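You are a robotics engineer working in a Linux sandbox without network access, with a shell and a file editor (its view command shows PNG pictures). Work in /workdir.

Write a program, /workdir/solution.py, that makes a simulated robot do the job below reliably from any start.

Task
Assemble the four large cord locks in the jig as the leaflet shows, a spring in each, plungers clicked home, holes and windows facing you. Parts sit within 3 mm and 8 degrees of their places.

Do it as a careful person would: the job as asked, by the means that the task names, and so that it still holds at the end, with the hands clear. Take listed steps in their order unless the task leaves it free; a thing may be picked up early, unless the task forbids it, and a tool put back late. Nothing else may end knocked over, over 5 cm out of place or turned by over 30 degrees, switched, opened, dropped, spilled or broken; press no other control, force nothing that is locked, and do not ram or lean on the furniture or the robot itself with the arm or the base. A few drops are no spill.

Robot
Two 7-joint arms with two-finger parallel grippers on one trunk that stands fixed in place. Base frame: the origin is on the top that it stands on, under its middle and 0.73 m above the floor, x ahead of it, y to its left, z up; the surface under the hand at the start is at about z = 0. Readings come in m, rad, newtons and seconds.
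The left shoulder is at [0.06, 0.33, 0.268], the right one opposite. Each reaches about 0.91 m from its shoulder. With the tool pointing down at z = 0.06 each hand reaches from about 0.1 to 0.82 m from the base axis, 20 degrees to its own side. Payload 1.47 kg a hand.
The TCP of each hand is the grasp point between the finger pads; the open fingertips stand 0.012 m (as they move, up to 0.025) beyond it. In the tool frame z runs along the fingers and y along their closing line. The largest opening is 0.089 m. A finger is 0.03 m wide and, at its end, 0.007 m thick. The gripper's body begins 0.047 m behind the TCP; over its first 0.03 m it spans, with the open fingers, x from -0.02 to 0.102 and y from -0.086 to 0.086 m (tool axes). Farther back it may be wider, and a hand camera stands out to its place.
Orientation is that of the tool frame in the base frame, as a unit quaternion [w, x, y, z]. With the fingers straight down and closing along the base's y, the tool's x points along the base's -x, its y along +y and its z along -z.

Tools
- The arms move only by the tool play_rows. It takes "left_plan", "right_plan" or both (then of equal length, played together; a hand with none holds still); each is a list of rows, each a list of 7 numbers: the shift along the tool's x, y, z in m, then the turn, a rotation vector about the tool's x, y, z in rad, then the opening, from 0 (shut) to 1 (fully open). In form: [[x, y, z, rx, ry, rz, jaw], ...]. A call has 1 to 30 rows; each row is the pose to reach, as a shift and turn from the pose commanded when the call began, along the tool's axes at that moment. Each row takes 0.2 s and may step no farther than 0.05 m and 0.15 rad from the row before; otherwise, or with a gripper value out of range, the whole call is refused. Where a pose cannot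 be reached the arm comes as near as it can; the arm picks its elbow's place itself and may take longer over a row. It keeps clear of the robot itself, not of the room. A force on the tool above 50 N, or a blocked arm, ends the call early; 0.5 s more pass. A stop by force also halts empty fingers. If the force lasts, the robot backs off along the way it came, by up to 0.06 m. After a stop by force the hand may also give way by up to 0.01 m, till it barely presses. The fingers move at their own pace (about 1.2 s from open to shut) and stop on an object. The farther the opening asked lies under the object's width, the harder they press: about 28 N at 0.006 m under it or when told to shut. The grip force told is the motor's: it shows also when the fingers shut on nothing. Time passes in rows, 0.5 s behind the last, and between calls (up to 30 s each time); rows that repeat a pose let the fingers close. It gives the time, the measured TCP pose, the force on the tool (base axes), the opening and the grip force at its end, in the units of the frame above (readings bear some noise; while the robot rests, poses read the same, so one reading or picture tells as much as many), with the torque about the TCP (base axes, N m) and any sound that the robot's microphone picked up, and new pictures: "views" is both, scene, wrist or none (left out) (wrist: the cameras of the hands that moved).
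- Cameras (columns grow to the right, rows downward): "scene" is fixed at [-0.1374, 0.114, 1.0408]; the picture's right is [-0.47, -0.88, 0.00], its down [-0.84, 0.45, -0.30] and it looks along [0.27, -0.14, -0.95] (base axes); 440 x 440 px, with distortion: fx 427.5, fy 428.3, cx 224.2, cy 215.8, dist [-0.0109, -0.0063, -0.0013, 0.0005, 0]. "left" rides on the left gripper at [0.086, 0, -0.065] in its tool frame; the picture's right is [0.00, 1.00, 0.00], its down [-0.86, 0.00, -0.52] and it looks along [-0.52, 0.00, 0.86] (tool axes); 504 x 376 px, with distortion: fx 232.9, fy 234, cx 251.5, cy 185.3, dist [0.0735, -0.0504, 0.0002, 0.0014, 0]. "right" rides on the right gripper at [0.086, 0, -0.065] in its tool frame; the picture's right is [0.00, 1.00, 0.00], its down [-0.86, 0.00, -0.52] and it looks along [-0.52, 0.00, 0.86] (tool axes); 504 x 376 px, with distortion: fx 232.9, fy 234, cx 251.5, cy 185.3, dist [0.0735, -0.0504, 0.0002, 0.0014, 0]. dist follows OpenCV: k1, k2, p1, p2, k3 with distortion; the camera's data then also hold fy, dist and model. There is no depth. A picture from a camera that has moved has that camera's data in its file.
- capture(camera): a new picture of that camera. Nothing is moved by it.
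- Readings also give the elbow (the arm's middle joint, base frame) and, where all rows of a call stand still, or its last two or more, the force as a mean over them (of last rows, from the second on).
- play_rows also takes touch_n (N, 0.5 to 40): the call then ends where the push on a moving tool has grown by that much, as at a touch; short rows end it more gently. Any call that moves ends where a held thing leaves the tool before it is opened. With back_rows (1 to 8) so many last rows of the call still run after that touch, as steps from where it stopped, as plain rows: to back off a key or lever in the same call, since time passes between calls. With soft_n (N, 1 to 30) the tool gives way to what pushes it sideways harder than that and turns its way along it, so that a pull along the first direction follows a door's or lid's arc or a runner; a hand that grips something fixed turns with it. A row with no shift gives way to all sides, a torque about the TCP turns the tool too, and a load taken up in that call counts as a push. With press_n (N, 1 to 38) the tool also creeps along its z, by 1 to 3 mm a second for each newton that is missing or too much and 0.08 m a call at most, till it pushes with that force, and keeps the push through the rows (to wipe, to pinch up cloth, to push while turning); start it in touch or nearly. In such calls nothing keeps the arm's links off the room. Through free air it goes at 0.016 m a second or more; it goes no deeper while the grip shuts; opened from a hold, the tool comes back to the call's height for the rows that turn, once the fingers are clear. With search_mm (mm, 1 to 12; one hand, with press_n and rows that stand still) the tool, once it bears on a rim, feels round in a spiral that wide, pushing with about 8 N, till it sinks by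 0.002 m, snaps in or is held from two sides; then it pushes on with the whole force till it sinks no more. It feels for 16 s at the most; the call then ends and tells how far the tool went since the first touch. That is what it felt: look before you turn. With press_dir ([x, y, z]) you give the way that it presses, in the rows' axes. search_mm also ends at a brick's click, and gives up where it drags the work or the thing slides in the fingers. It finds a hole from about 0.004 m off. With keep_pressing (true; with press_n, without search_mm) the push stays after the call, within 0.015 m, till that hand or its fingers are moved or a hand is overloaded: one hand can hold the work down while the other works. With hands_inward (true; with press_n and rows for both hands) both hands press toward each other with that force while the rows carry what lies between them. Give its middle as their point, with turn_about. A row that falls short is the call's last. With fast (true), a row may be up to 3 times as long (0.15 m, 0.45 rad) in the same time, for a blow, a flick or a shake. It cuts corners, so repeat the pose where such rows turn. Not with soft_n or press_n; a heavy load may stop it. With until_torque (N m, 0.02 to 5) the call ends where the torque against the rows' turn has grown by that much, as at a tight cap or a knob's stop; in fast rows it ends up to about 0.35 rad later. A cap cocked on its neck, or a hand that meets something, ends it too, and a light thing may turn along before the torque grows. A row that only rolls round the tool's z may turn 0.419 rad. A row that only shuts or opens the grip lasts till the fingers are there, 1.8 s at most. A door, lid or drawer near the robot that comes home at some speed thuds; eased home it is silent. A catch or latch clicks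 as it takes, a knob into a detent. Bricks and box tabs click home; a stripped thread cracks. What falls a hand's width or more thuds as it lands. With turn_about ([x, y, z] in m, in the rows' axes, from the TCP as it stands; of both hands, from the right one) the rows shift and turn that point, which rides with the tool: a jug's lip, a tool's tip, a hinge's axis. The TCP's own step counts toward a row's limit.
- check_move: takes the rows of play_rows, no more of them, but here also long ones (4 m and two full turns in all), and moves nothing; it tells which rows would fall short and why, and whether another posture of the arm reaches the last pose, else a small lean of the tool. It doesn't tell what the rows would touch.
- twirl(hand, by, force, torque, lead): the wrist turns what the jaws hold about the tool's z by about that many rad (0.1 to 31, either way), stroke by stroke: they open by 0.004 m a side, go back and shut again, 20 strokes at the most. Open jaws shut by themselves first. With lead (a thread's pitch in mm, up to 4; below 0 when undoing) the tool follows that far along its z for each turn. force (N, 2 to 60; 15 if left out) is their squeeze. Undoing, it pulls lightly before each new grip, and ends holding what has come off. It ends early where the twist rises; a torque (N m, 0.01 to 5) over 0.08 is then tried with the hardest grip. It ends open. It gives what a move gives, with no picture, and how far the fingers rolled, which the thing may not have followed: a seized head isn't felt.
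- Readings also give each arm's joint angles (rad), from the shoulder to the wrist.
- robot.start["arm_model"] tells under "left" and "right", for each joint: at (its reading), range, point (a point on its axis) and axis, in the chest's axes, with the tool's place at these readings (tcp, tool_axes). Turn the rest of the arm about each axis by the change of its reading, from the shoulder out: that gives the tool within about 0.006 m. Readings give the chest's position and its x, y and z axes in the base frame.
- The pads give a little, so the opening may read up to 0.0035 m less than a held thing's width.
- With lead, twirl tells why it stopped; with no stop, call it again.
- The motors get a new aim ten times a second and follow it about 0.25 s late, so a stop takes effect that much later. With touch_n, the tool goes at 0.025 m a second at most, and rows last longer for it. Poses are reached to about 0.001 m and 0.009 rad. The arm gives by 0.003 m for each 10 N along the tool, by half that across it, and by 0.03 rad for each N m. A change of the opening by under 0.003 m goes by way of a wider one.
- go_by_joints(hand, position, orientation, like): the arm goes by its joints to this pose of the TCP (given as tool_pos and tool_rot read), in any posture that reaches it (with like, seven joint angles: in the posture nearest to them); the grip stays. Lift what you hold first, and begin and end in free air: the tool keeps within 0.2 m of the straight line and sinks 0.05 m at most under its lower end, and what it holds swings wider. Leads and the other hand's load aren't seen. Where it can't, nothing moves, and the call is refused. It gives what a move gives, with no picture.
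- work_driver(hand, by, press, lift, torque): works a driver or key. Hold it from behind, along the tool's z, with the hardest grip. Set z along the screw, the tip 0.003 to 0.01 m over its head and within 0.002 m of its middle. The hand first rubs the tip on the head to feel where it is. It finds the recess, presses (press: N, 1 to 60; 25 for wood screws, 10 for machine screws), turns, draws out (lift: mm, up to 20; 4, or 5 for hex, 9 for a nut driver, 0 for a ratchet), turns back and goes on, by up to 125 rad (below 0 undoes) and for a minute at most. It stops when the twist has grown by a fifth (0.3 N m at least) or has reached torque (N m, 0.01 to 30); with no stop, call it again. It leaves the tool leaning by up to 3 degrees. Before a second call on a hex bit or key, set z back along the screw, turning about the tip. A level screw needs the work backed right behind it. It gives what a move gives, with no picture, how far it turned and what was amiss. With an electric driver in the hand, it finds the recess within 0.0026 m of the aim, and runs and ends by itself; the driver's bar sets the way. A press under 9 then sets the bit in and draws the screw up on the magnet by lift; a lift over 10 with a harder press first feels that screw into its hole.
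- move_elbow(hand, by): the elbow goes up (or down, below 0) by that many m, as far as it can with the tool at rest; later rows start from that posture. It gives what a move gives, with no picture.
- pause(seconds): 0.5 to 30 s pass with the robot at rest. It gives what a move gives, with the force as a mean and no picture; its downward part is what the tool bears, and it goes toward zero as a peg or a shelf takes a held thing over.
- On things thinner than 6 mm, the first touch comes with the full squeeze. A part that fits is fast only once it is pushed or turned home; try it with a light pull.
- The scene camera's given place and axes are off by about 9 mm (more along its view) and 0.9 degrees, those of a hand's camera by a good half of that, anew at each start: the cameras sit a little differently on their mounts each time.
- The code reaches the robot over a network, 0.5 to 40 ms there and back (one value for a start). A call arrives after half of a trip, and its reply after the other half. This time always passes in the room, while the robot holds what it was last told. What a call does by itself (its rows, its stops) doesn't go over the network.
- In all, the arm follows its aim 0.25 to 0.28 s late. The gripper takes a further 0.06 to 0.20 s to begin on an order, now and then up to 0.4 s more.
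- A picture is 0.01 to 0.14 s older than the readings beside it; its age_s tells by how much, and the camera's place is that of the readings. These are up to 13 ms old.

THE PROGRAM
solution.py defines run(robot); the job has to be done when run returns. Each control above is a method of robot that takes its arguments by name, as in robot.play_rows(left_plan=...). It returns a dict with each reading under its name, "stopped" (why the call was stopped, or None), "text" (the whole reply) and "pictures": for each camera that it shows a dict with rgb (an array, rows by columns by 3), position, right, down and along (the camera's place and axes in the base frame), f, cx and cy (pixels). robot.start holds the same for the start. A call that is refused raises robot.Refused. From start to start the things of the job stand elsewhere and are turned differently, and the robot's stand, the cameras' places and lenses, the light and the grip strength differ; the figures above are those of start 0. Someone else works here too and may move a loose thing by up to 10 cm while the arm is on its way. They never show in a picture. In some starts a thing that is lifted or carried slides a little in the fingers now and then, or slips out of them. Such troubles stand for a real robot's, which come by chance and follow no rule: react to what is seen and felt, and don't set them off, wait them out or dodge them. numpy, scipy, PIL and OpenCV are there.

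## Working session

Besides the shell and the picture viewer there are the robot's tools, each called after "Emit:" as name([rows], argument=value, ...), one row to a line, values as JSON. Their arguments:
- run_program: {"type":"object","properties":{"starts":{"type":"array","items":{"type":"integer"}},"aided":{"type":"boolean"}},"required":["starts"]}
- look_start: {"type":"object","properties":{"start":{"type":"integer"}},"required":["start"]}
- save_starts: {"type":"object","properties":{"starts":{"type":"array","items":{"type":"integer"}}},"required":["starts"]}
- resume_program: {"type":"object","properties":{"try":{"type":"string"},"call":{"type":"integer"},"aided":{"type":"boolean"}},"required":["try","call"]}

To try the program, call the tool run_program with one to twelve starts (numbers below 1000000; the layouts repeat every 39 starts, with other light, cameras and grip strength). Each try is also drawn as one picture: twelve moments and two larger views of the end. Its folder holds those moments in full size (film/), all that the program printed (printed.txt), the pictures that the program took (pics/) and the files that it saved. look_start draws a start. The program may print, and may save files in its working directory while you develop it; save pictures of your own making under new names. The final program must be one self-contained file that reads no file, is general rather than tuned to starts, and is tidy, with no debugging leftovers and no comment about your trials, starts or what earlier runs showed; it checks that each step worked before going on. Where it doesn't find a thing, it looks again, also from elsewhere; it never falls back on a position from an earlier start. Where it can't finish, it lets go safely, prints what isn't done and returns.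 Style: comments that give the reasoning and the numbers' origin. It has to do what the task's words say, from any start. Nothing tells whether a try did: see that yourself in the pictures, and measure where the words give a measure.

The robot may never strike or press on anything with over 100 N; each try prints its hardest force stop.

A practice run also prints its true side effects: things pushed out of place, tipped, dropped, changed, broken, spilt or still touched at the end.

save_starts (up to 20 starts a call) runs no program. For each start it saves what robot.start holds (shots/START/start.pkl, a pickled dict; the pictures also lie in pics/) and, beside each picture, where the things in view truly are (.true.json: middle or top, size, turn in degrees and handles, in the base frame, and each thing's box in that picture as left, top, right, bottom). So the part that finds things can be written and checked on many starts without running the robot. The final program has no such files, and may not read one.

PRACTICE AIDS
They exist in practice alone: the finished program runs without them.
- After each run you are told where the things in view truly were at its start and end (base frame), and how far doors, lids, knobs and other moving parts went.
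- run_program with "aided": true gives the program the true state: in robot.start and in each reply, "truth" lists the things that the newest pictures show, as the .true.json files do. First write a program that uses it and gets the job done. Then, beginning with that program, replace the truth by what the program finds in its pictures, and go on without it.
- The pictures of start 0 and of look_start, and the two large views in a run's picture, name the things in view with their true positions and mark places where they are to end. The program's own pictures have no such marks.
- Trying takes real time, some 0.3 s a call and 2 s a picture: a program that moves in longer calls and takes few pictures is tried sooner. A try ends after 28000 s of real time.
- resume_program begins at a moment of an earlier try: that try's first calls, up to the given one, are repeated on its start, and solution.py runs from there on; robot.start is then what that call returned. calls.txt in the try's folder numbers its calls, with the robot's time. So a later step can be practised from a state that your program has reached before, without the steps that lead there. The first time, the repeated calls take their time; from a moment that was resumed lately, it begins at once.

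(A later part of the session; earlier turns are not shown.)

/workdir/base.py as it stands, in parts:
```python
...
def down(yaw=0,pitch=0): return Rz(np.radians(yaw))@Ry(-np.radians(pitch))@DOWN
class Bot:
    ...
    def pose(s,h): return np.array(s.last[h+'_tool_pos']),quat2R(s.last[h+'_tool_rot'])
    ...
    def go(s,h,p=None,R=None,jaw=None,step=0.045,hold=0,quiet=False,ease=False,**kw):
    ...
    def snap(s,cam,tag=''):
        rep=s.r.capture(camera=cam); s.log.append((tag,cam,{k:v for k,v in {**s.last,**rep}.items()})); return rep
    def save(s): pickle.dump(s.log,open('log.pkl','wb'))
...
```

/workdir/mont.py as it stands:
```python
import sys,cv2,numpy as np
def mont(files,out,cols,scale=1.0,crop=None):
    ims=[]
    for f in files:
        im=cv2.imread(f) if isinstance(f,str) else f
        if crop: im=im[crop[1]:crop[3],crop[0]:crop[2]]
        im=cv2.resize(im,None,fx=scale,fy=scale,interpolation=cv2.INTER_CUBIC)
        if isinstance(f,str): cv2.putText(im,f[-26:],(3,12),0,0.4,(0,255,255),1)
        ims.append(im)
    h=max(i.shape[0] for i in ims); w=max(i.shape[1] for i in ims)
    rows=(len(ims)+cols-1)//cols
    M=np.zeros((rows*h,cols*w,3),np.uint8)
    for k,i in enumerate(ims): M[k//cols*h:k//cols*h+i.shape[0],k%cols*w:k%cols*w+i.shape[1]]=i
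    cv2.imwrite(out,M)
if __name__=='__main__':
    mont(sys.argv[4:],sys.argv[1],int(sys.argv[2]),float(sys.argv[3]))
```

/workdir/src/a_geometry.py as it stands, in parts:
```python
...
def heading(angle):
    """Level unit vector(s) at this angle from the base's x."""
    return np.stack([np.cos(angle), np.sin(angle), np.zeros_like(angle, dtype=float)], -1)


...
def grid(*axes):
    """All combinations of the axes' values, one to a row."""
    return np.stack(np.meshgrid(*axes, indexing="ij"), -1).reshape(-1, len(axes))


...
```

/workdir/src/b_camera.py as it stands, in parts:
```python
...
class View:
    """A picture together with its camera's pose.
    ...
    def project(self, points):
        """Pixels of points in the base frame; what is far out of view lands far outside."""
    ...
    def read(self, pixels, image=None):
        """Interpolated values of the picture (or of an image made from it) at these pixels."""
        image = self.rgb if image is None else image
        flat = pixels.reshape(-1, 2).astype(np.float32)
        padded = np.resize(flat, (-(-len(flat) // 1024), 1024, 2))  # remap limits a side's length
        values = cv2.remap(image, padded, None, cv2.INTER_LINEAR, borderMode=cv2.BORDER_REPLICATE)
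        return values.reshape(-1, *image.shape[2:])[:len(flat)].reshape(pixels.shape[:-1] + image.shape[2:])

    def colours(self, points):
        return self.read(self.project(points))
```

View /workdir/runs/006_start0/film.png

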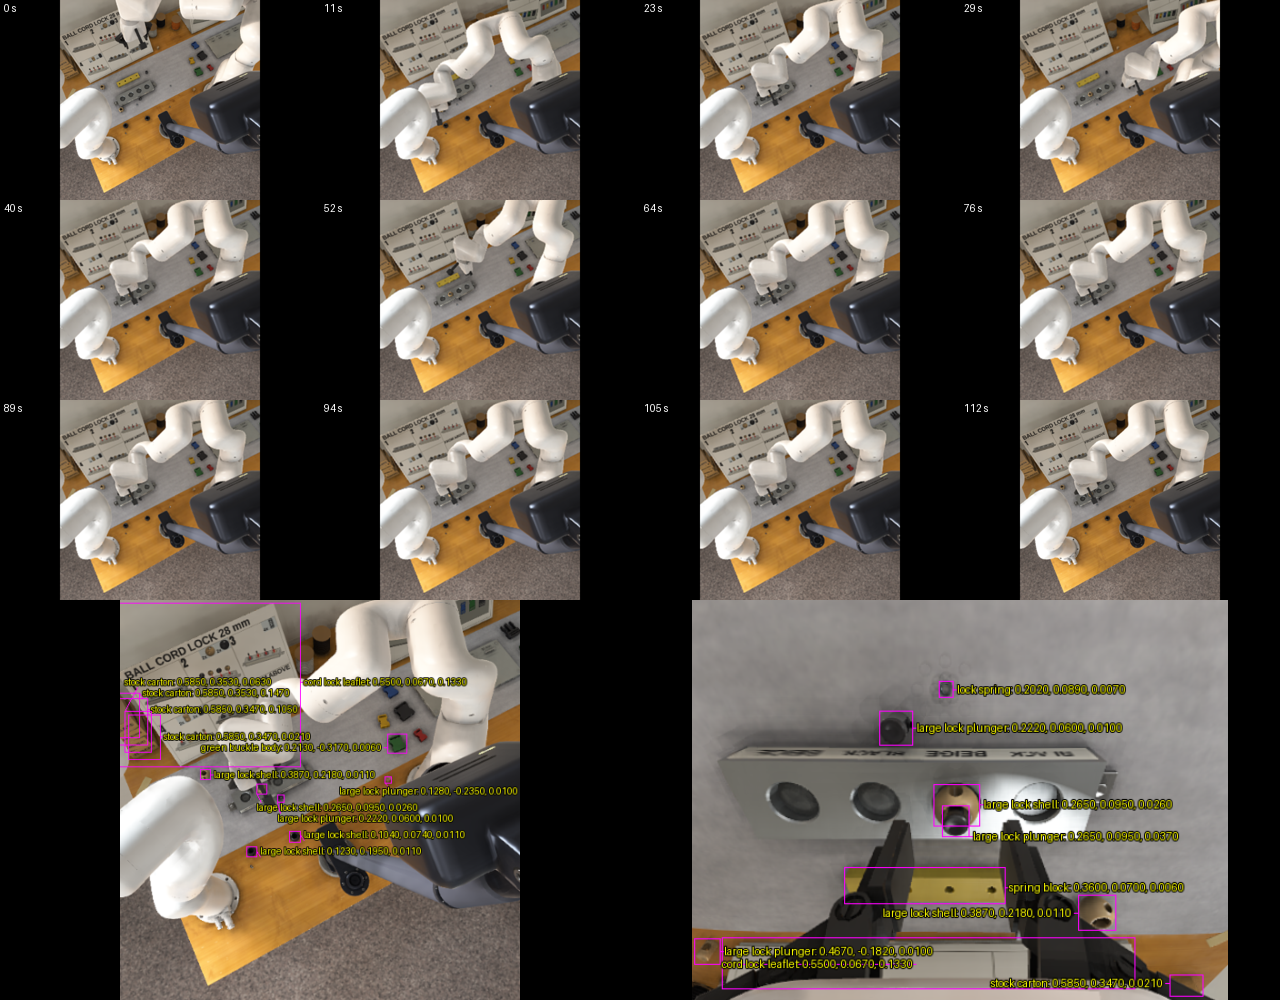

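```bash
cd /workdir && cat > ex.py <<'E'
def run(robot):
    b=Bot(robot)
    b.go('left',[0.30,0.25,0.30],down(-90,0),hold=2)
    b.go('right',[0.30,-0.12,0.32],down(0,0))
    b.go('right',[0.30,-0.02,0.40],down(90,0))
    b.go('right',[0.30,0.02,0.42],down(90,55),hold=3)
    for yaw in(-90,-180):
        b.go('left',[0.30,0.25,0.30],down(yaw,0),jaw=1,hold=7); b.snap('right','open')
        b.go('left',jaw=0.25,hold=7); b.snap('right','shut')
    b.go('right',[0.30,-0.12,0.32],down(90,0))
    b.go('right',[0.16,-0.05,0.2],down(150,0),hold=3); b.snap('right','pole')
    b.go('right',[0.22,-0.05,0.15],down(170,20),hold=3); b.snap('right','pole')
    b.go('right',[0.22,-0.3,0.15],down(180,20),hold=3); b.snap('right','base')
    b.save()
E
cat base.py ex.py > solution.py
```

```text
(no output)
```

Emit:
run_program(starts=[0], aided=true)

```text
start 0: the program ran to its end; ended at 30 s after 19 calls; force stops 0; side effects: none; picture: runs/008_start0/film.png
truly, at the start (base frame, m): large lock shell middle [0.104, 0.074, 0.011], turned 163.0 degrees; large lock shell middle [0.387, 0.218, 0.011], turned 64.0 degrees; large lock shell middle [0.123, 0.195, 0.011], turned 102.0 degrees; large lock shell middle [0.215, 0.179, 0.011], turned -106.0 degrees; lock spring middle [0.212, -0.13, 0.007], turned 121.0 degrees; large lock plunger middle [0.351, -0.046, 0.01], turned 6.0 degrees; large lock plunger middle [0.128, -0.235, 0.01], turned -15.0 degrees; large lock plunger middle [0.222, 0.06, 0.01], turned -4.0 degrees; large lock plunger middle [0.467, -0.182, 0.01], turned 71.0 degrees; stock carton middle [0.585, 0.353, 0.147], turned -85.0 degrees; stock carton middle [0.585, 0.347, 0.105], turned -89.0 degrees; stock carton middle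 [0.585, 0.353, 0.063], turned -93.0 degrees; cord lock leaflet middle [0.55, 0.067, 0.133], turned -88.0 degrees; spring block middle [0.36, 0.07, 0.006], turned -90.0 degrees; stock carton middle [0.585, 0.347, 0.021], turned -88.0 degrees; cord spool middle [0.575, -0.2, 0.038], turned -160.0 degrees
truly, at the end (base frame, m): large lock shell middle [0.104, 0.074, 0.011], turned 163.0 degrees; large lock shell middle [0.387, 0.218, 0.011], turned 64.0 degrees; large lock shell middle [0.123, 0.195, 0.011], turned 102.0 degrees; large lock shell middle [0.215, 0.179, 0.011], turned -106.0 degrees; lock spring middle [0.212, -0.13, 0.007], turned 121.0 degrees; large lock plunger middle [0.351, -0.046, 0.01], turned 6.0 degrees; large lock plunger middle [0.128, -0.235, 0.01], turned -15.0 degrees; large lock plunger middle [0.222, 0.06, 0.01], turned -4.0 degrees; large lock plunger middle [0.467, -0.182, 0.01], turned 71.0 degrees; green buckle body middle [0.213, -0.317, 0.006], turned -95.0 degrees; stock carton middle [0.585, 0.353, 0.147], turned -85.0 degrees; yellow buckle body middle [0.294, -0.32, 0.006], turned -104.0 degrees; spring block middle [0.36, 0.07, 0.006], turned -90.0 degrees; stock carton middle [0.585, 0.347, 0.105], turned -89.0 degrees; cord lock leaflet middle [0.55, 0.067, 0.133], turned -88.0 degrees; stock carton middle [0.585, 0.353, 0.063], turned -93.0 degrees
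go l [0.3013 0.2489 0.3012] e [ 1.3 -1.1  1.2] [ 0.2 -0.2 -0.1] F [-0.6, 0.1, 0.5] o 0.0886 0.1 t 3.4 
go r [ 0.2987 -0.1221  0.3203] e [-1.3 -2.1  0.3] [ 0.1 -0.1 -0.1] F [0.0, -0.6, -0.8] o 0.0888 0.1 t 4.7 
go r [ 0.3007 -0.0193  0.4001] e [0.7 0.7 0.1] [ 0.3  0.2 -0.1] F [-1.1, 0.7, -0.3] o 0.0888 0.0 t 7.6 
go r [0.3    0.0208 0.42  ] e [0.  0.8 0. ] [0.  0.1 0. ] F [0.4, 0.3, 0.4] o 0.0888 0.0 t 10.2 
go l [0.3014 0.249  0.3012] e [ 1.4 -1.   1.2] [ 0.2 -0.2 -0.1] F [-0.1, 0.3, 1.0] o 0.0886 0.0 t 12.3 
go l [0.3014 0.249  0.3011] e [ 1.4 -1.   1.1] [ 0.2 -0.2 -0.1] F [0.2, 0.2, 0.1] o 0.0219 0.1 t 15.5 
go l [0.3002 0.2502 0.2991] e [ 0.2  0.2 -0.9] [0.1 0.1 0.2] F [0.4, 0.0, 0.1] o 0.089 0.0 t 19.9 
go l [0.3002 0.2502 0.299 ] e [ 0.2  0.2 -1. ] [0.1 0.1 0.2] F [-0.4, 0.2, 0.2] o 0.0222 0.1 t 23.1 
go r [ 0.2994 -0.1167  0.3188] e [-0.6  3.3 -1.2] [ 0.   0.  -0.1] F [-0.8, -0.2, -0.1] o 0.0888 0.0 t 25.3 
go r [ 0.2032 -0.0723  0.239 ] e [ 43.2 -22.3  39. ] [  0.2  -0.2 -20.1] F [0.1, -0.3, -0.7] o 0.0888 0.1 t 27.1 
go r [ 0.2029 -0.0733  0.239 ] e [-17.1 -23.3  89. ] [-10.1 -17.3 -39.6] F [0.5, -0.7, 0.1] o 0.0888 0.1 t 27.9 
go r [ 0.0901 -0.202   0.248 ] e [-129.9   98.    98. ] [ -9.4 -18.  -42.6] F [-1.2, -0.5, -0.7] o 0.0888 0.0 t 29.5
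```

```bash
cd /workdir && cat > t5.py <<'E'
exec(open('src/a_geometry.py').read()); exec(open('src/b_camera.py').read())
import pickle
from mont import mont
L=pickle.load(open('runs/008_start0/log.pkl','rb')); cal=np.load('cal0.npy')
I=[]
for t,c,r in L[:4]:
    v=View(r['pictures'][c],cal); x=np.arange(-0.16,0.16,0.0007); z=np.arange(0.32,-0.04,-0.0007)
    P=np.stack(np.broadcast_arrays(0.3+x[None],0.25,0.3+z[:,None]),-1)
    im=(255*(v.colours(P)/255)**.6).astype('uint8')[...,::-1].copy()
    for g in np.arange(-0.15,0.16,0.05): cv2.line(im,(int((g+.16)/.0007),0),(int((g+.16)/.0007),600),(0,0,255),1)
    for g in np.arange(0,0.32,0.05): cv2.line(im,(0,int((.32-g)/.0007)),(600,int((.32-g)/.0007)),(0,0,255),1)
    I.append(im)
I+= [r['pictures'][c]['rgb'][...,::-1].copy() for t,c,r in L[4:6]]
mont(I,'v/a.png',3)
print(v.place)
E
python t5.py; cat runs/008_start0/calls.txt | tail -8 | cut -c1-400
```

```text
[ 0.29864109 -0.08906862  0.39155596]
12 23.2 s capture
13 25.3 s play_rows
14 27.1 s play_rows
15 27.1 s capture
16 27.9 s play_rows
17 27.9 s capture
18 29.5 s play_rows
19 29.5 s capture
```

View /workdir/v/a.png

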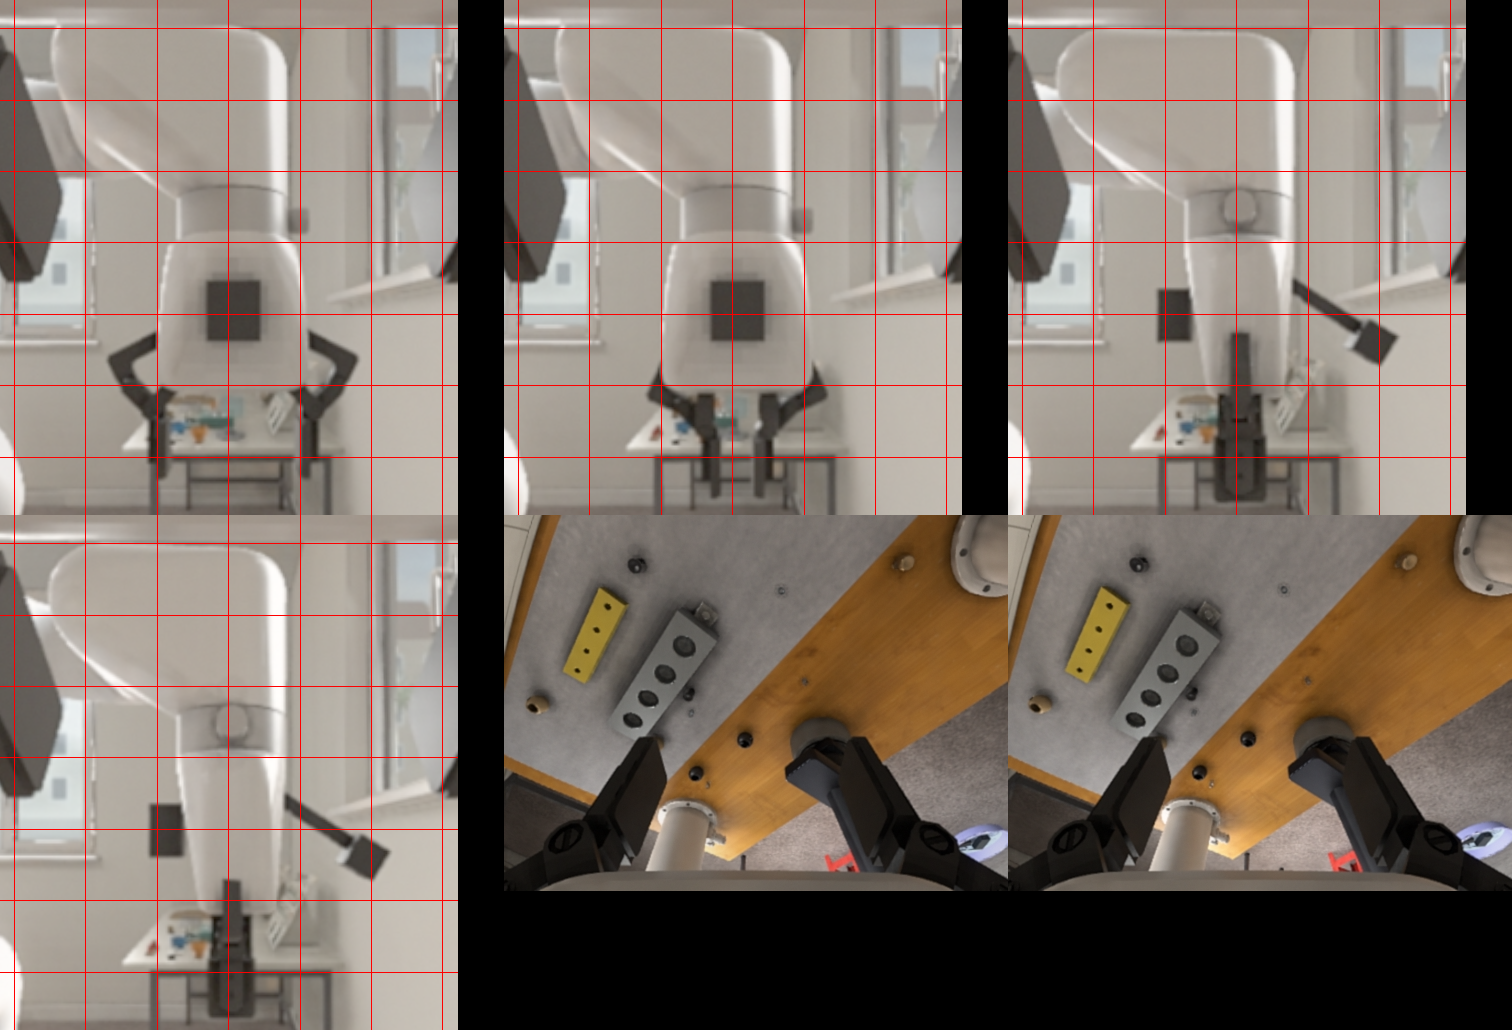

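```bash
cd /workdir
cat > t5.py <<'E'
exec(open('src/a_geometry.py').read()); exec(open('src/b_camera.py').read())
import pickle
from mont import mont
L=pickle.load(open('runs/008_start0/log.pkl','rb')); cal=np.load('cal0.npy')
def ov(v,boxes,sc=1.5):
    im=cv2.resize((255*(v.rgb/255)**.5).astype('uint8')[...,::-1].copy(),None,fx=sc,fy=sc,interpolation=cv2.INTER_CUBIC)
    for P,col in boxes:
        for p in v.project(P): cv2.circle(im,(int(p[0]*sc),int(p[1]*sc)),1,col,-1)
    return im
a=np.linspace(0,2*np.pi,40)
B=[(heading(a)*0.05,(0,0,255)),(grid([0.07],[-0.03,0.03],np.arange(0,0.3,0.01)),(0,255,0)),(grid([0.07],np.arange(-0.03,0.031,0.005),[0.05,0.1,0.15]),(255,255,0))]
z=np.linspace(0,0.265,20); B.append((np.concatenate([np.c_[0.454+0.5*z,0*z+y,z] for y in(-0.143,0.277)]),(255,0,255)))
I=[ov(View(r['pictures'][c],cal),B) for t,c,r in (L[4],L[6])]
for s in(0,3,5,22):
    I.append(ov(View(pickle.load(open(f'shots/{s}/start.pkl','rb'))['pictures']['scene']),B,1.3))
mont(I,'v/a.png',2)
E
python t5.py
```

```text
(no output)
```

View /workdir/v/a.png

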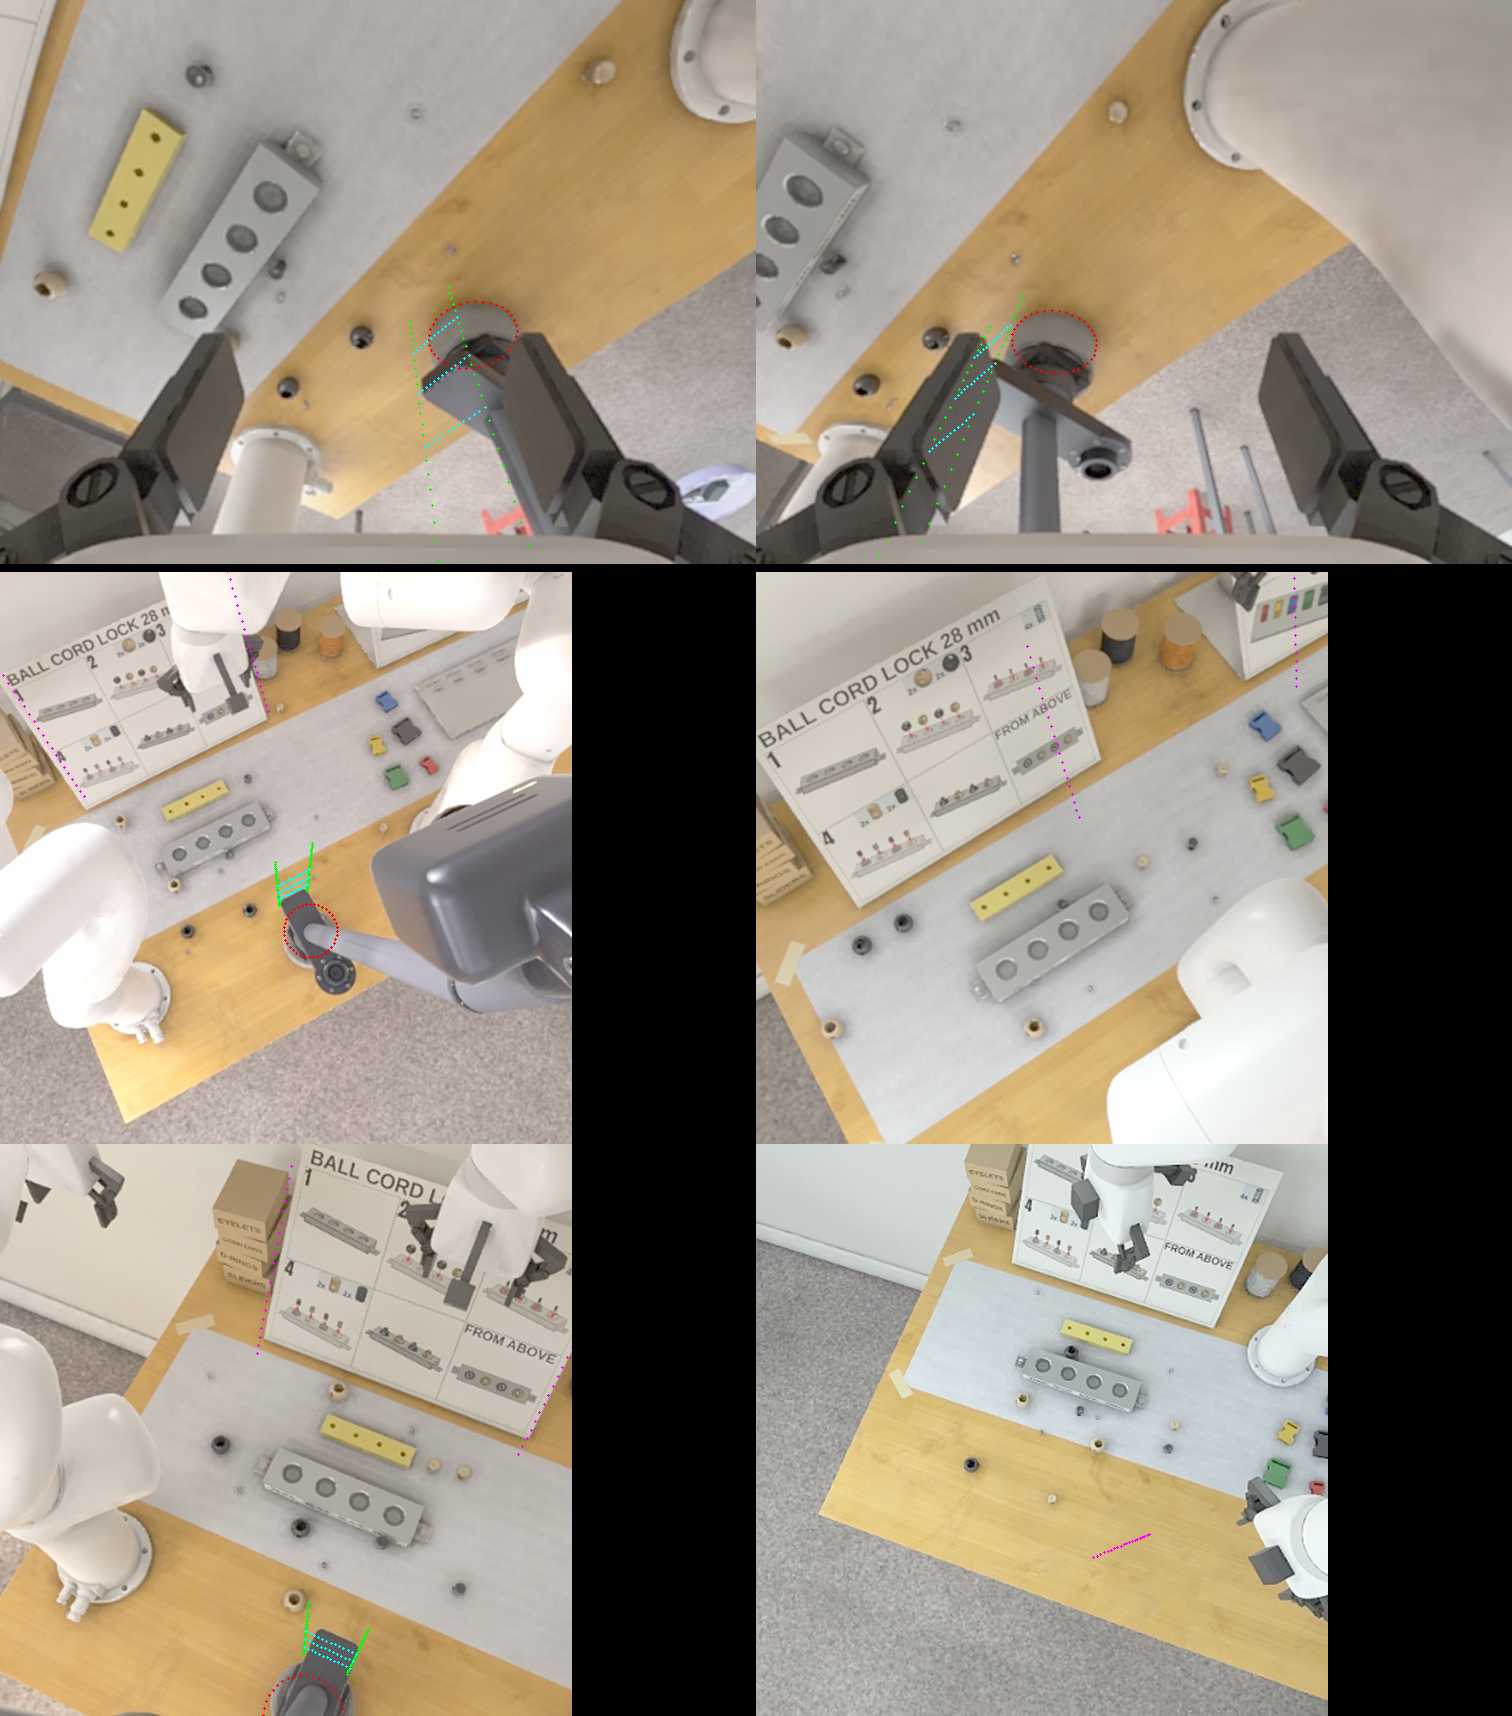

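```bash
cd /workdir
python - <<'E'
import pickle
s=pickle.load(open('shots/0/start.pkl','rb'))
print(s.keys()); print({k:v for k,v in s['pictures']['left'].items() if k!='rgb'})
print(s['arm_model']['left'])
L=pickle.load(open('runs/006_start0/log.pkl','rb'))
print(L[17][2]['truth'][:3]); print(L[18][2].keys())
import numpy as np
for i in range(40):
    s=pickle.load(open(f'shots/{i}/start.pkl','rb'))
    print(i,s['left_tool_pos'],s['right_tool_pos'],s['left_tool_rot'],s['right_tool_rot'],s['chest position'])
E
cat runs/007_start0/printed.txt | cut -c1-420 | head -20
```

```text
dict_keys(['stopped', 'text', 't', 'left_tool_pos', 'left_tool_rot', 'left_wrist_force', 'left_moment', 'left_opening', 'left_grip_force', 'left_joint angles', 'left_elbow', 'right_tool_pos', 'right_tool_rot', 'right_wrist_force', 'right_moment', 'right_opening', 'right_grip_force', 'right_joint angles', 'right_elbow', 'chest position', 'chest axes', 'pictures', 'arm_model'])
{'position': array([0.3602, 0.4586, 0.3298]), 'right': array([5.e-04, 1.e+00, 9.e-04]), 'down': array([ 0.856 , -0.0009,  0.517 ]), 'along': array([ 5.17e-01,  6.00e-04, -8.56e-01]), 'f': 232.9, 'cx': 251.5, 'cy': 185.3, 'fy': 234.0, 'dist': array([ 0.0735, -0.0504,  0.0002,  0.0014,  0.    ]), 'model': 'radial', 'age_s': 0.017}
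{'at': [-1.36031, -0.39671, 0.90513, 2.16438, 0.32655, 1.24704, 2.53928], 'range': [[-3.05433, 3.05433], [-2.02458, 2.05949], [-3.05433, 3.05433], [-0.05236, 3.15905], [-3.05433, 3.05433], [-1.65806, 3.10669], [-3.05433, 3.05433]], 'point': [[0.06, 0.33, 0.0], [0.06, 0.33, 0.0], [0.0363, 0.2193, 0.2703], [0.083, 0.2399, 0.2828], [0.3839, 0.4165, 0.2435], [0.3839, 0.4165, 0.2435], [0.4466, 0.4596, 0.1465]], 'axis': [[0.0, 0.0, -1.0], [-0.9779, 0.2089, 0.0], [0.0807, 0.3779, -0.9223], [-0.4524, 0.8384, 0.3039], [-0.7814, -0.5369, 0.3181], [-0.5663, 0.8242, -0.0001], [-0.0001, 0.0001, 1.0]], 'slides': [False, False, False, False, False, False, False], 'tcp': [0.4466, 0.4595, -0.0033], 'tool_axes': [[-1.0, 0.0003, -0.0001], [0.0003, 1.0, -0.0001], [0.0001, -0.0001, -1.0]]}
[{'name': 'large lock shell', 'centre': [0.104, 0.074, 0.011], 'size': [0.027, 0.027, 0.022], 'yaw': 163.0, 'tilt': 0, 'foot_top_z': [0.0, 0.022]}, {'name': 'lock spring', 'centre': [0.202, 0.089, 0.007], 'size': [0.007, 0.007, 0.014], 'yaw': -134.0, 'tilt': 0, 'foot_top_z': [0.0, 0.014]}, {'name': 'large lock shell', 'centre': [0.387, 0.218, 0.011], 'size': [0.027, 0.027, 0.022], 'yaw': 64.0, 'tilt': 0, 'foot_top_z': [0.0, 0.022]}]
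dict_keys(['stopped', 'text', 't', 'left_tool_pos', 'left_tool_rot', 'left_wrist_force', 'left_moment', 'left_opening', 'left_grip_force', 'left_joint angles', 'left_elbow', 'right_tool_pos', 'right_tool_rot', 'right_wrist_force', 'right_moment', 'right_opening', 'right_grip_force', 'right_joint angles', 'right_elbow', 'chest position', 'chest axes', 'truth', 'pictures', 'arm_model', "right joints allow a turn about the tool's z of", 'left_mean force', 'right_mean force', 'stopped in row 12 (right hand)', 'stopped in row 9 (right hand)', 'heard', 'taken'])
0 [0.4467, 0.4594, 0.2647] [0.3902, -0.033, 0.2798] [0.0, 0.0, 1.0, 0.0] [0.0, 0.0, 1.0, 0.0] [0.0, -0.0, 0.268]
1 [0.3565, 0.4654, 0.352] [0.4585, 0.0626, 0.2729] [0.0, 0.0, 1.0, 0.0] [0.0, 0.0, 1.0, 0.0] [-0.0001, 0.0002, 0.2679]
2 [0.4275, 0.4773, 0.2969] [0.3887, 0.0475, 0.3378] [0.002, 0.001, 1.0, -0.001] [0.0, 0.0, 1.0, 0.0] [-0.0, -0.0002, 0.2681]
3 [0.0685, 0.7304, 0.2918] [0.4622, 0.02, 0.3373] [0.0, 0.0, 1.0, 0.0] [0.0, 0.0, 1.0, 0.0] [-0.0, -0.0, 0.2679]
4 [0.0684, 0.7304, 0.3517] [0.462, 0.0272, 0.3343] [0.0, 0.0, 1.0, 0.0] [0.0, 0.0, 1.0, 0.0] [-0.0, -0.0001, 0.2679]
5 [0.396, 0.5005, 0.2689] [0.4625, 0.0124, 0.2977] [0.0, 0.0, 1.0, 0.0] [0.0, 0.0, 1.0, 0.0] [0.0, 0.0001, 0.268]
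6 [0.4282, 0.4951, 0.3476] [0.5073, 0.0081, 0.261] [0.0, 0.0, 1.0, 0.0] [0.0, 0.0, 1.0, 0.0] [0.0, 0.0001, 0.2681]
7 [0.0686, 0.7304, 0.3096] [0.4629, 0.0058, 0.2681] [0.0, 0.0, 1.0, 0.0] [0.002, 0.0, 1.0, 0.0] [-0.0, 0.0, 0.268]
8 [0.4473, 0.4588, 0.2433] [0.3885, 0.0491, 0.2835] [0.0, 0.0, 1.0, 0.0] [0.0, 0.0, 1.0, 0.0] [0.0, 0.0001, 0.268]
9 [0.3892, 0.509, 0.3079] [0.461, 0.0409, 0.2643] [0.0, 0.0, 1.0, 0.0] [0.0, 0.0, 1.0, 0.0] [-0.0, 0.0001, 0.268]
10 [0.4155, 0.3251, 0.2715] [0.4594, -0.0548, 0.2719] [0.0, 0.0, 1.0, 0.0] [0.0, 0.0, 1.0, 0.0] [-0.0001, -0.0001, 0.2679]
11 [0.4938, 0.4446, 0.2742] [0.4625, -0.0194, 0.3344] [0.0, 0.0, 1.0, 0.0] [0.0, 0.0, 1.0, 0.0] [-0.0001, 0.0001, 0.2682]
12 [0.3415, 0.3124, 0.3474] [0.4626, -0.0073, 0.3261] [0.0, 0.0, 1.0, 0.0] [0.0, 0.0, 1.0, 0.0] [0.0, -0.0, 0.268]
13 [0.0683, 0.7303, 0.3522] [0.4622, 0.0248, 0.2689] [0.0, 0.0, 1.0, 0.0] [0.0, 0.0, 1.0, 0.0] [-0.0001, 0.0001, 0.2679]
14 [0.4293, 0.5047, 0.2504] [0.3872, 0.0594, 0.2885] [0.0, 0.0, 1.0, 0.0] [0.0, 0.0, 1.0, 0.0] [-0.0001, 0.0001, 0.2682]
15 [0.0683, 0.7302, 0.3123] [0.5396, 0.0245, 0.2473] [0.0, 0.0, 1.0, 0.0] [0.0, 0.0, 1.0, 0.0] [0.0001, 0.0001, 0.2681]
16 [0.3715, 0.3775, 0.3227] [0.4626, 0.0092, 0.248] [0.0, 0.0, 1.0, 0.0] [0.0, 0.0, 1.0, 0.0] [-0.0001, 0.0, 0.268]
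17 [0.342, 0.5203, 0.2893] [0.4558, 0.0811, 0.2795] [0.0, 0.0, 1.0, 0.0] [0.0, 0.0, 1.0, 0.0] [-0.0001, -0.0, 0.2681]
18 [0.4036, 0.424, 0.3521] [0.4619, 0.029, 0.3302] [0.0, 0.0, 1.0, 0.0] [0.0, 0.0, 1.0, 0.0] [0.0, 0.0002, 0.2679]
19 [0.338, 0.4427, 0.352] [0.4628, -0.0028, 0.2816] [0.0, 0.0, 1.0, 0.0] [0.0, 0.0, 1.0, 0.0] [0.0, 0.0001, 0.268]
20 [0.4461, 0.4617, 0.3431] [0.4629, 0.0043, 0.2873] [0.0, 0.0, 1.0, 0.0] [0.0, 0.0, 1.0, 0.0] [0.0, 0.0, 0.2679]
21 [0.3525, 0.5373, 0.3519] [0.4585, 0.0638, 0.2743] [0.0, 0.0, 1.0, 0.0] [0.0, 0.0, 1.0, 0.0] [-0.0, 0.0002, 0.2679]
22 [0.3882, -0.0518, 0.3085] [0.3646, -0.5227, 0.3189] [0.0, 0.0, 1.0, 0.0] [0.0, 0.0, 1.0, 0.0] [-0.0001, 0.0001, 0.268]
23 [0.3643, 0.5575, 0.3522] [0.4614, 0.0324, 0.316] [0.0, 0.0, 1.0, 0.0] [0.0, 0.0, 1.0, 0.0] [-0.0001, 0.0001, 0.268]
24 [0.0685, 0.7303, 0.3521] [0.4559, 0.079, 0.2448] [0.0, 0.0, 1.0, 0.0] [0.0, 0.0, 1.0, 0.0] [-0.0, -0.0001, 0.2681]
25 [0.0684, 0.7305, 0.3518] [0.5229, 0.017, 0.2625] [0.0, 0.0, 1.0, 0.0] [0.0, 0.0, 1.0, 0.0] [0.0, -0.0, 0.2681]
26 [0.0683, 0.7304, 0.2688] [0.4552, 0.0839, 0.2897] [0.0, 0.0, 1.0, 0.0] [0.0, 0.0, 1.0, 0.0] [-0.0, 0.0001, 0.2678]
27 [0.3624, 0.5519, 0.3368] [0.3883, 0.052, 0.3126] [0.0, 0.0, 1.0, 0.0] [0.0, 0.0, 1.0, 0.0] [-0.0, 0.0001, 0.2679]
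28 [0.4361, 0.4694, 0.2589] [0.4626, 0.0131, 0.2461] [0.0, 0.0, 1.0, 0.0] [0.0, 0.0, 1.0, 0.0] [-0.0001, -0.0, 0.268]
29 [0.3655, 0.5515, 0.2599] [0.4614, 0.0354, 0.3412] [0.0, 0.0, 1.0, 0.0] [0.0, 0.0, 1.0, 0.0] [0.0001, -0.0002, 0.2681]
30 [0.3581, 0.5211, 0.339] [0.3893, 0.0421, 0.3107] [0.0, 0.0, 1.0, 0.0] [0.0, 0.0, 1.0, 0.0] [0.0002, 0.0002, 0.2682]
31 [0.3618, 0.4143, 0.3167] [0.4616, 0.0302, 0.3478] [0.0, 0.0, 1.0, 0.0] [0.001, 0.001, 1.0, 0.0] [0.0001, 0.0, 0.268]
32 [0.3368, 0.4027, 0.344] [0.3892, 0.0431, 0.3051] [0.0, 0.0, 1.0, 0.0] [0.0, 0.0, 1.0, 0.0] [0.0, -0.0, 0.2679]
33 [0.3812, 0.5153, 0.3224] [0.3894, 0.0418, 0.2885] [0.0, 0.0, 1.0, 0.0] [0.0, 0.0, 1.0, 0.0] [-0.0001, 0.0001, 0.2681]
34 [0.391, 0.2475, 0.2797] [0.3834, -0.0794, 0.3128] [0.001, 0.0, 1.0, 0.0] [0.0, 0.0, 1.0, 0.0] [-0.0, 0.0001, 0.268]
35 [0.0686, 0.7304, 0.328] [0.4626, 0.008, 0.3379] [0.0, 0.0, 1.0, 0.0] [0.002, 0.001, 1.0, -0.001] [0.0001, 0.0, 0.2681]
36 [0.4058, 0.389, 0.2812] [0.4626, -0.0139, 0.292] [0.0, 0.0, 1.0, 0.0] [0.0, 0.0, 1.0, 0.0] [0.0, -0.0, 0.2679]
37 [0.3969, 0.238, 0.2976] [0.5448, -0.0712, 0.2738] [0.001, 0.0, 1.0, 0.0] [0.0, 0.0, 1.0, 0.0] [0.0, 0.0001, 0.2681]
38 [0.4111, 0.4251, 0.352] [0.3862, 0.0635, 0.3373] [0.001, 0.0, 1.0, -0.001] [0.0, 0.0, 1.0, 0.0] [0.0, -0.0001, 0.2681]
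39 [0.3669, 0.3731, 0.3473] [0.462, -0.0276, 0.3425] [0.0, 0.0, 1.0, 0.0] [0.0, 0.0, 1.0, 0.0] [-0.0, -0.0, 0.2678]
-- ok 0.25 {'stopped': None, 'every row is in reach': '', 'pictures': {}}
-- yaw+ 0.93 {'stopped': None, 'right hand would fall short': 'row 4 (row 4: joint 7 at its end (1 is at the shoulder); short by 0.0 m and 0.192 rad; another posture of the arm reaches the last pose)', 'pictures': {}}
-- yaw- 2.04 {'stopped': None, 'right hand would fall short': "row 7 (row 7: the arm would meet the robot's body; short by 0.0 m and 0.471 rad; another posture of the arm reaches the last pose)", 'pictures': {}}
-- far 0.87 {'stopped': None, 'right hand would fall short': 'row 2, 3 (row 2: the arm is stretched; short by 0.086 m and 0.0 rad; no clear posture reaches the last pose from here)', 'pictures': {}}
-- near base 0 0.77 {'stopped': None, 'right hand would fall short': 'row 3, 4 (row 3: joint 2, 4 at its end (1 is at the shoulder); short by 0.024 m and 0.0 rad; no clear posture reaches the last pose from here)', 'pictures': {}}
-- near base -90 0.78 {'stopped': None, 'right hand would fall short': 'row 3, 4 (row 3: joint 2, 4 at its end (1 is at the shoulder); short by 0.023 m and 0.0 rad; no clear posture reaches the last pose from here; it does with the tool turned by [0.0, 0.262, 0.0] rad about the base axes)', 'pictures': {}}
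-- near base -180 1.15 {'stopped': None, 'right hand would fall short': 'row 3, 4 (row 3: joint 2, 4 at its end (1 is at the shoulder); short by 0.022 m and 0.0 rad; no clear posture reaches the last pose from here)', 'pictures': {}}
-- near base -270 1.49 {'stopped': None, 'right hand would fall short': 'row 3, 4 (row 3: joint 4, 7 at its end (1 is at the shoulder); short by 0.045 m and 0.0 rad; no clear posture reaches the last pose from here; it does with the tool turned by [0.0, 0.262, 0.0] rad about the base axes)', 'pictures': {}}
-- pole 0 0.25 {'stopped': None, 'every row is in reach': '', 'pictures': {}}
-- pole -90 0.24 {'stopped': None, 'every row is in reach': '', 'pictures': {}}
-- pole -180 0.26 {'stopped': None, 'every row is in reach': '', 'pictures': {}}
-- pole -270 0.33 {'stopped': None, 'every row is in reach': '', 'pictures': {}}
-- left base 0 0.83 {'stopped': None, 'right hand would fall short': 'row 3, 4 (row 3: the arm would meet the other arm; short by 0.033 m and 0.0 rad; no clear posture reaches the last pose from here; it does with the tool turned by [0.0, 0.262, 0.0] rad about the base axes)', 'pictures': {}}
-- left base -90 0.79 {'stopped': None, 'right hand would fall short': 'row 3, 4 (row 3: the arm would meet the other arm; short by 0.028 m and 0.0 rad; no clear posture reaches the last pose from here; it does with the tool turned by [0.0, 0.262, 0.0] rad about the base axes)', 'pictures': {}}
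-- left base -180 1.34 {'stopped': None, 'right hand would fall short': 'row 3, 4 (row 3: the arm would meet the other arm; short by 0.031 m and 0.0 rad; no clear posture reaches the last pose from here; it does with the tool turned by [0.262, 0.0, 0.0] rad about the base axes)', 'pictures': {}}
-- left base -270 1.6 {'stopped': None, 'right hand would fall short': 'row 3, 4 (row 3: the arm would meet the other arm; short by 0.034 m and 0.0 rad; no clear posture reaches the last pose from here; it does with the tool turned by [0.0, -0.262, 0.0] rad about the base axes)', 'pictures': {}}
```

```bash
cd /workdir && cut -c1-230 runs/006_start0/printed.txt | tail -48
```

```text
go r [0.2674 0.0969 0.1007] e [1.4 1.9 0.7] [-0.2  0.1  0.3] F [0.2, -0.1, -0.3] o 0.0145 15.5 t 62.4 
fine [0.266 0.095 0.08 ] [[1.2, -0.1, -0.2], [0.4, 0.0, -0.4], [-0.5, 0.5, 0.9], [0.4, 0.0, -0.5], [-1.4, -0.4, -0.3]] [-0.2  0.1  0.2]
   T large lock shell [0.266, 0.096, 0.026] -90.0 0 [0.015, 0.037]
   T lock spring [0.266, 0.096, 0.024] 136.0 0 [0.017, 0.031]
   T large lock plunger [0.264, 0.095, 0.052] 90.0 0 [0.043, 0.062]
go r [0.2651 0.095  0.0783] e [ 0.6  0.4 -0.4] [-0.2  0.1  0.2] F [0.6, -1.1, -0.4] o 0.0145 15.9 t 68.9 
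go r [0.265  0.0948 0.0763] e [ 0.5  0.2 -0.9] [-0.2  0.1  0.2] F [0.2, -0.4, 0.4] o 0.0145 15.9 t 70.1 
go r [0.2647 0.0949 0.0752] e [ 0.2  0.3 -0.5] [-0.2  0.1  0.2] F [0.0, 0.7, 0.2] o 0.0145 15.6 t 71.2 
go r [0.2654 0.0953 0.0738] e [ 0.9  0.7 -0.4] [-0.2  0.1  0.2] F [-0.5, -0.8, -1.4] o 0.0145 15.8 t 72.4 
go r [0.2653 0.0954 0.0727] e [0.8 0.8 0. ] [-0.2  0.1  0.2] F [-0.8, 0.0, -0.1] o 0.0145 15.8 t 73.5 
go r [0.265  0.0953 0.0706] e [ 0.5  0.7 -0.6] [-0.2  0.1  0.2] F [0.0, 1.2, 0.5] o 0.0145 15.7 t 74.7 
go r [0.2649 0.0954 0.0685] e [ 0.4  0.8 -1.2] [-0.2  0.1  0.2] F [0.2, -0.8, -0.1] o 0.0145 15.5 t 75.8 
go r [0.2644 0.0944 0.0677] e [-0.1 -0.2 -0.5] [-0.2  0.1  0.2] F [0.2, 1.0, -0.2] o 0.0145 16.6 t 77.0 
go r [0.2648 0.0954 0.066 ] e [ 0.3  0.8 -0.7] [-0.2  0.1  0.2] F [-0.4, -0.3, 0.0] o 0.0145 16.3 t 78.1 
go r [0.2651 0.0955 0.0653] e [0.6 0.9 0.1] [-0.2  0.1  0.2] F [-0.2, -0.7, 0.8] o 0.0145 16.3 t 79.3 
go r [0.2649 0.0952 0.0651] e [0.4 0.6 1.4] [-0.1  0.1  0.2] F [0.1, 0.0, 3.6] o 0.0145 16.2 t 80.4 
go r [0.2651 0.0956 0.0641] e [0.6 1.  1.9] [-0.2  0.1  0.2] F [0.3, -0.7, 4.7] o 0.0145 15.8 t 81.6 {'heard': 'snap'}
go r [0.2653 0.0958 0.064 ] e [0.8 1.2 3.3] [-0.1  0.   0.2] F [0.2, -0.6, 7.9] o 0.0145 15.8 t 82.7 
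go r [0.2659 0.0963 0.064 ] e [1.4 1.7 4.8] [0.  0.  0.2] F [-0.1, -1.0, 9.0] o 0.0145 15.5 t 83.9 
go r [0.2662 0.0964 0.0639] e [1.7 1.8 6.2] [0.1 0.  0.2] F [-0.6, -1.7, 12.0] o 0.0145 16.6 t 85.0 
go r [0.2666 0.0965 0.0638] e [2.1 1.9 7.6] [ 0.1 -0.1  0.2] F [-1.0, -2.0, 14.8] o 0.0145 15.6 t 86.1 
   T large lock shell [0.265, 0.096, 0.026] -90.0 1 [0.014, 0.037]
   T large lock plunger [0.265, 0.096, 0.036] 90.0 2 [0.027, 0.046]
go r [0.2664 0.0962 0.0642] e [1.9 1.6 8. ] [ 0.1 -0.1  0.2] F [0.0, 0.5, -0.1] o 0.0204 0.0 t 88.6 
   T large lock shell [0.265, 0.096, 0.026] -90.0 0 [0.015, 0.037]
   T large lock plunger [0.265, 0.096, 0.037] 90.0 0 [0.027, 0.046]
go r [0.2668 0.0963 0.0896] e [ 0.8  1.3 -0.4] [-0.2  0.1  0.2] F [0.2, 0.0, -0.5] o 0.0204 0.2 t 90.2 
   T large lock shell [0.265, 0.096, 0.026] -90.0 0 [0.015, 0.037]
   T large lock plunger [0.265, 0.096, 0.037] 90.0 0 [0.027, 0.046]
go r [0.2665 0.0961 0.0771] e [ 0.5  1.1 -0.9] [-0.2  0.1  0.2] F [0.3, -0.1, -0.1] o 0.0 21.4 t 91.8 
go r [0.2665 0.0958 0.0762] e [ 0.5  0.8 -0.3] [-0.2  0.1  0.2] F [0.1, 1.1, 0.2] o 0.0 21.2 t 92.9 
go r [0.2667 0.0959 0.075 ] e [0.7 0.9 0. ] [-0.2  0.1  0.2] F [-0.2, 0.0, 0.7] o 0.0 20.6 t 94.0 
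go r [0.2679 0.0965 0.0731] e [ 1.9  1.5 -0.4] [-0.2  0.1  0.2] F [0.7, 0.2, -0.5] o 0.0 21.2 t 95.2 
go r [0.2666 0.096  0.0721] e [0.6 1.  0.1] [-0.2  0.1  0.2] F [0.3, 0.4, 0.9] o 0.0 21.4 t 96.3 
go r [0.2666 0.096  0.0707] e [0.6 1.  0.2] [-0.2  0.1  0.2] F [0.2, 0.9, 0.3] o 0.0 22.3 t 97.5 
go r [0.2666 0.096  0.0705] e [0.6 1.  1.5] [-0.1  0.   0.2] F [0.8, -0.1, 3.7] o 0.0 22.5 t 98.6 
go r [0.267  0.0968 0.0702] e [1.  1.8 2.7] [-0.1  0.   0.2] F [-0.1, -0.6, 7.9] o 0.0 21.9 t 99.8 
go r [0.267  0.0973 0.0702] e [1.  2.3 4.2] [-0.1 -0.1  0.2] F [0.0, -1.9, 9.3] o 0.0 22.1 t 100.9 
go r [0.2672 0.0976 0.07  ] e [1.2 2.6 5.5] [-0.1  0.   0.2] F [-0.9, -3.5, 11.8] o 0.0 21.8 t 102.0 
go r [0.2676 0.0983 0.0702] e [1.6 3.3 7.2] [-0.1  0.   0.2] F [-2.2, -4.8, 16.9] o 0.0 22.2 t 103.2 
go r [0.2678 0.0982 0.0701] e [1.8 3.2 8.6] [0.  0.1 0.3] F [-4.5, -5.4, 20.2] o 0.0 21.7 t 104.3 
go r [0.2679 0.0984 0.0701] e [ 1.9  3.4 10.1] [0.  0.1 0.3] F [-3.8, -6.2, 23.2] o 0.0 22.5 t 105.5 
go r [0.2679 0.0985 0.0701] e [ 1.9  3.5 11.6] [0.  0.1 0.3] F [-4.0, -5.2, 23.3] o 0.0 22.0 t 106.6 
go r [0.2679 0.0986 0.0701] e [ 1.9  3.6 13.1] [0.1 0.  0.3] F [-4.7, -5.8, 25.6] o 0.0 21.8 t 107.8 
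go r [0.2666 0.0956 0.0803] e [0.6 0.6 0.3] [-0.2  0.1  0.2] F [-0.2, 0.3, -0.6] o 0.0 20.9 t 109.3 
go r [0.2666 0.0955 0.08  ] e [0.6 0.5 0. ] [-0.2  0.1  0.2] F [-0.2, 0.3, 0.3] o 0.0448 0.0 t 111.5 
   T large lock shell [0.265, 0.095, 0.026] -90.0 0 [0.015, 0.037]
   T large lock plunger [0.265, 0.095, 0.037] 90.0 0 [0.027, 0.046]
```

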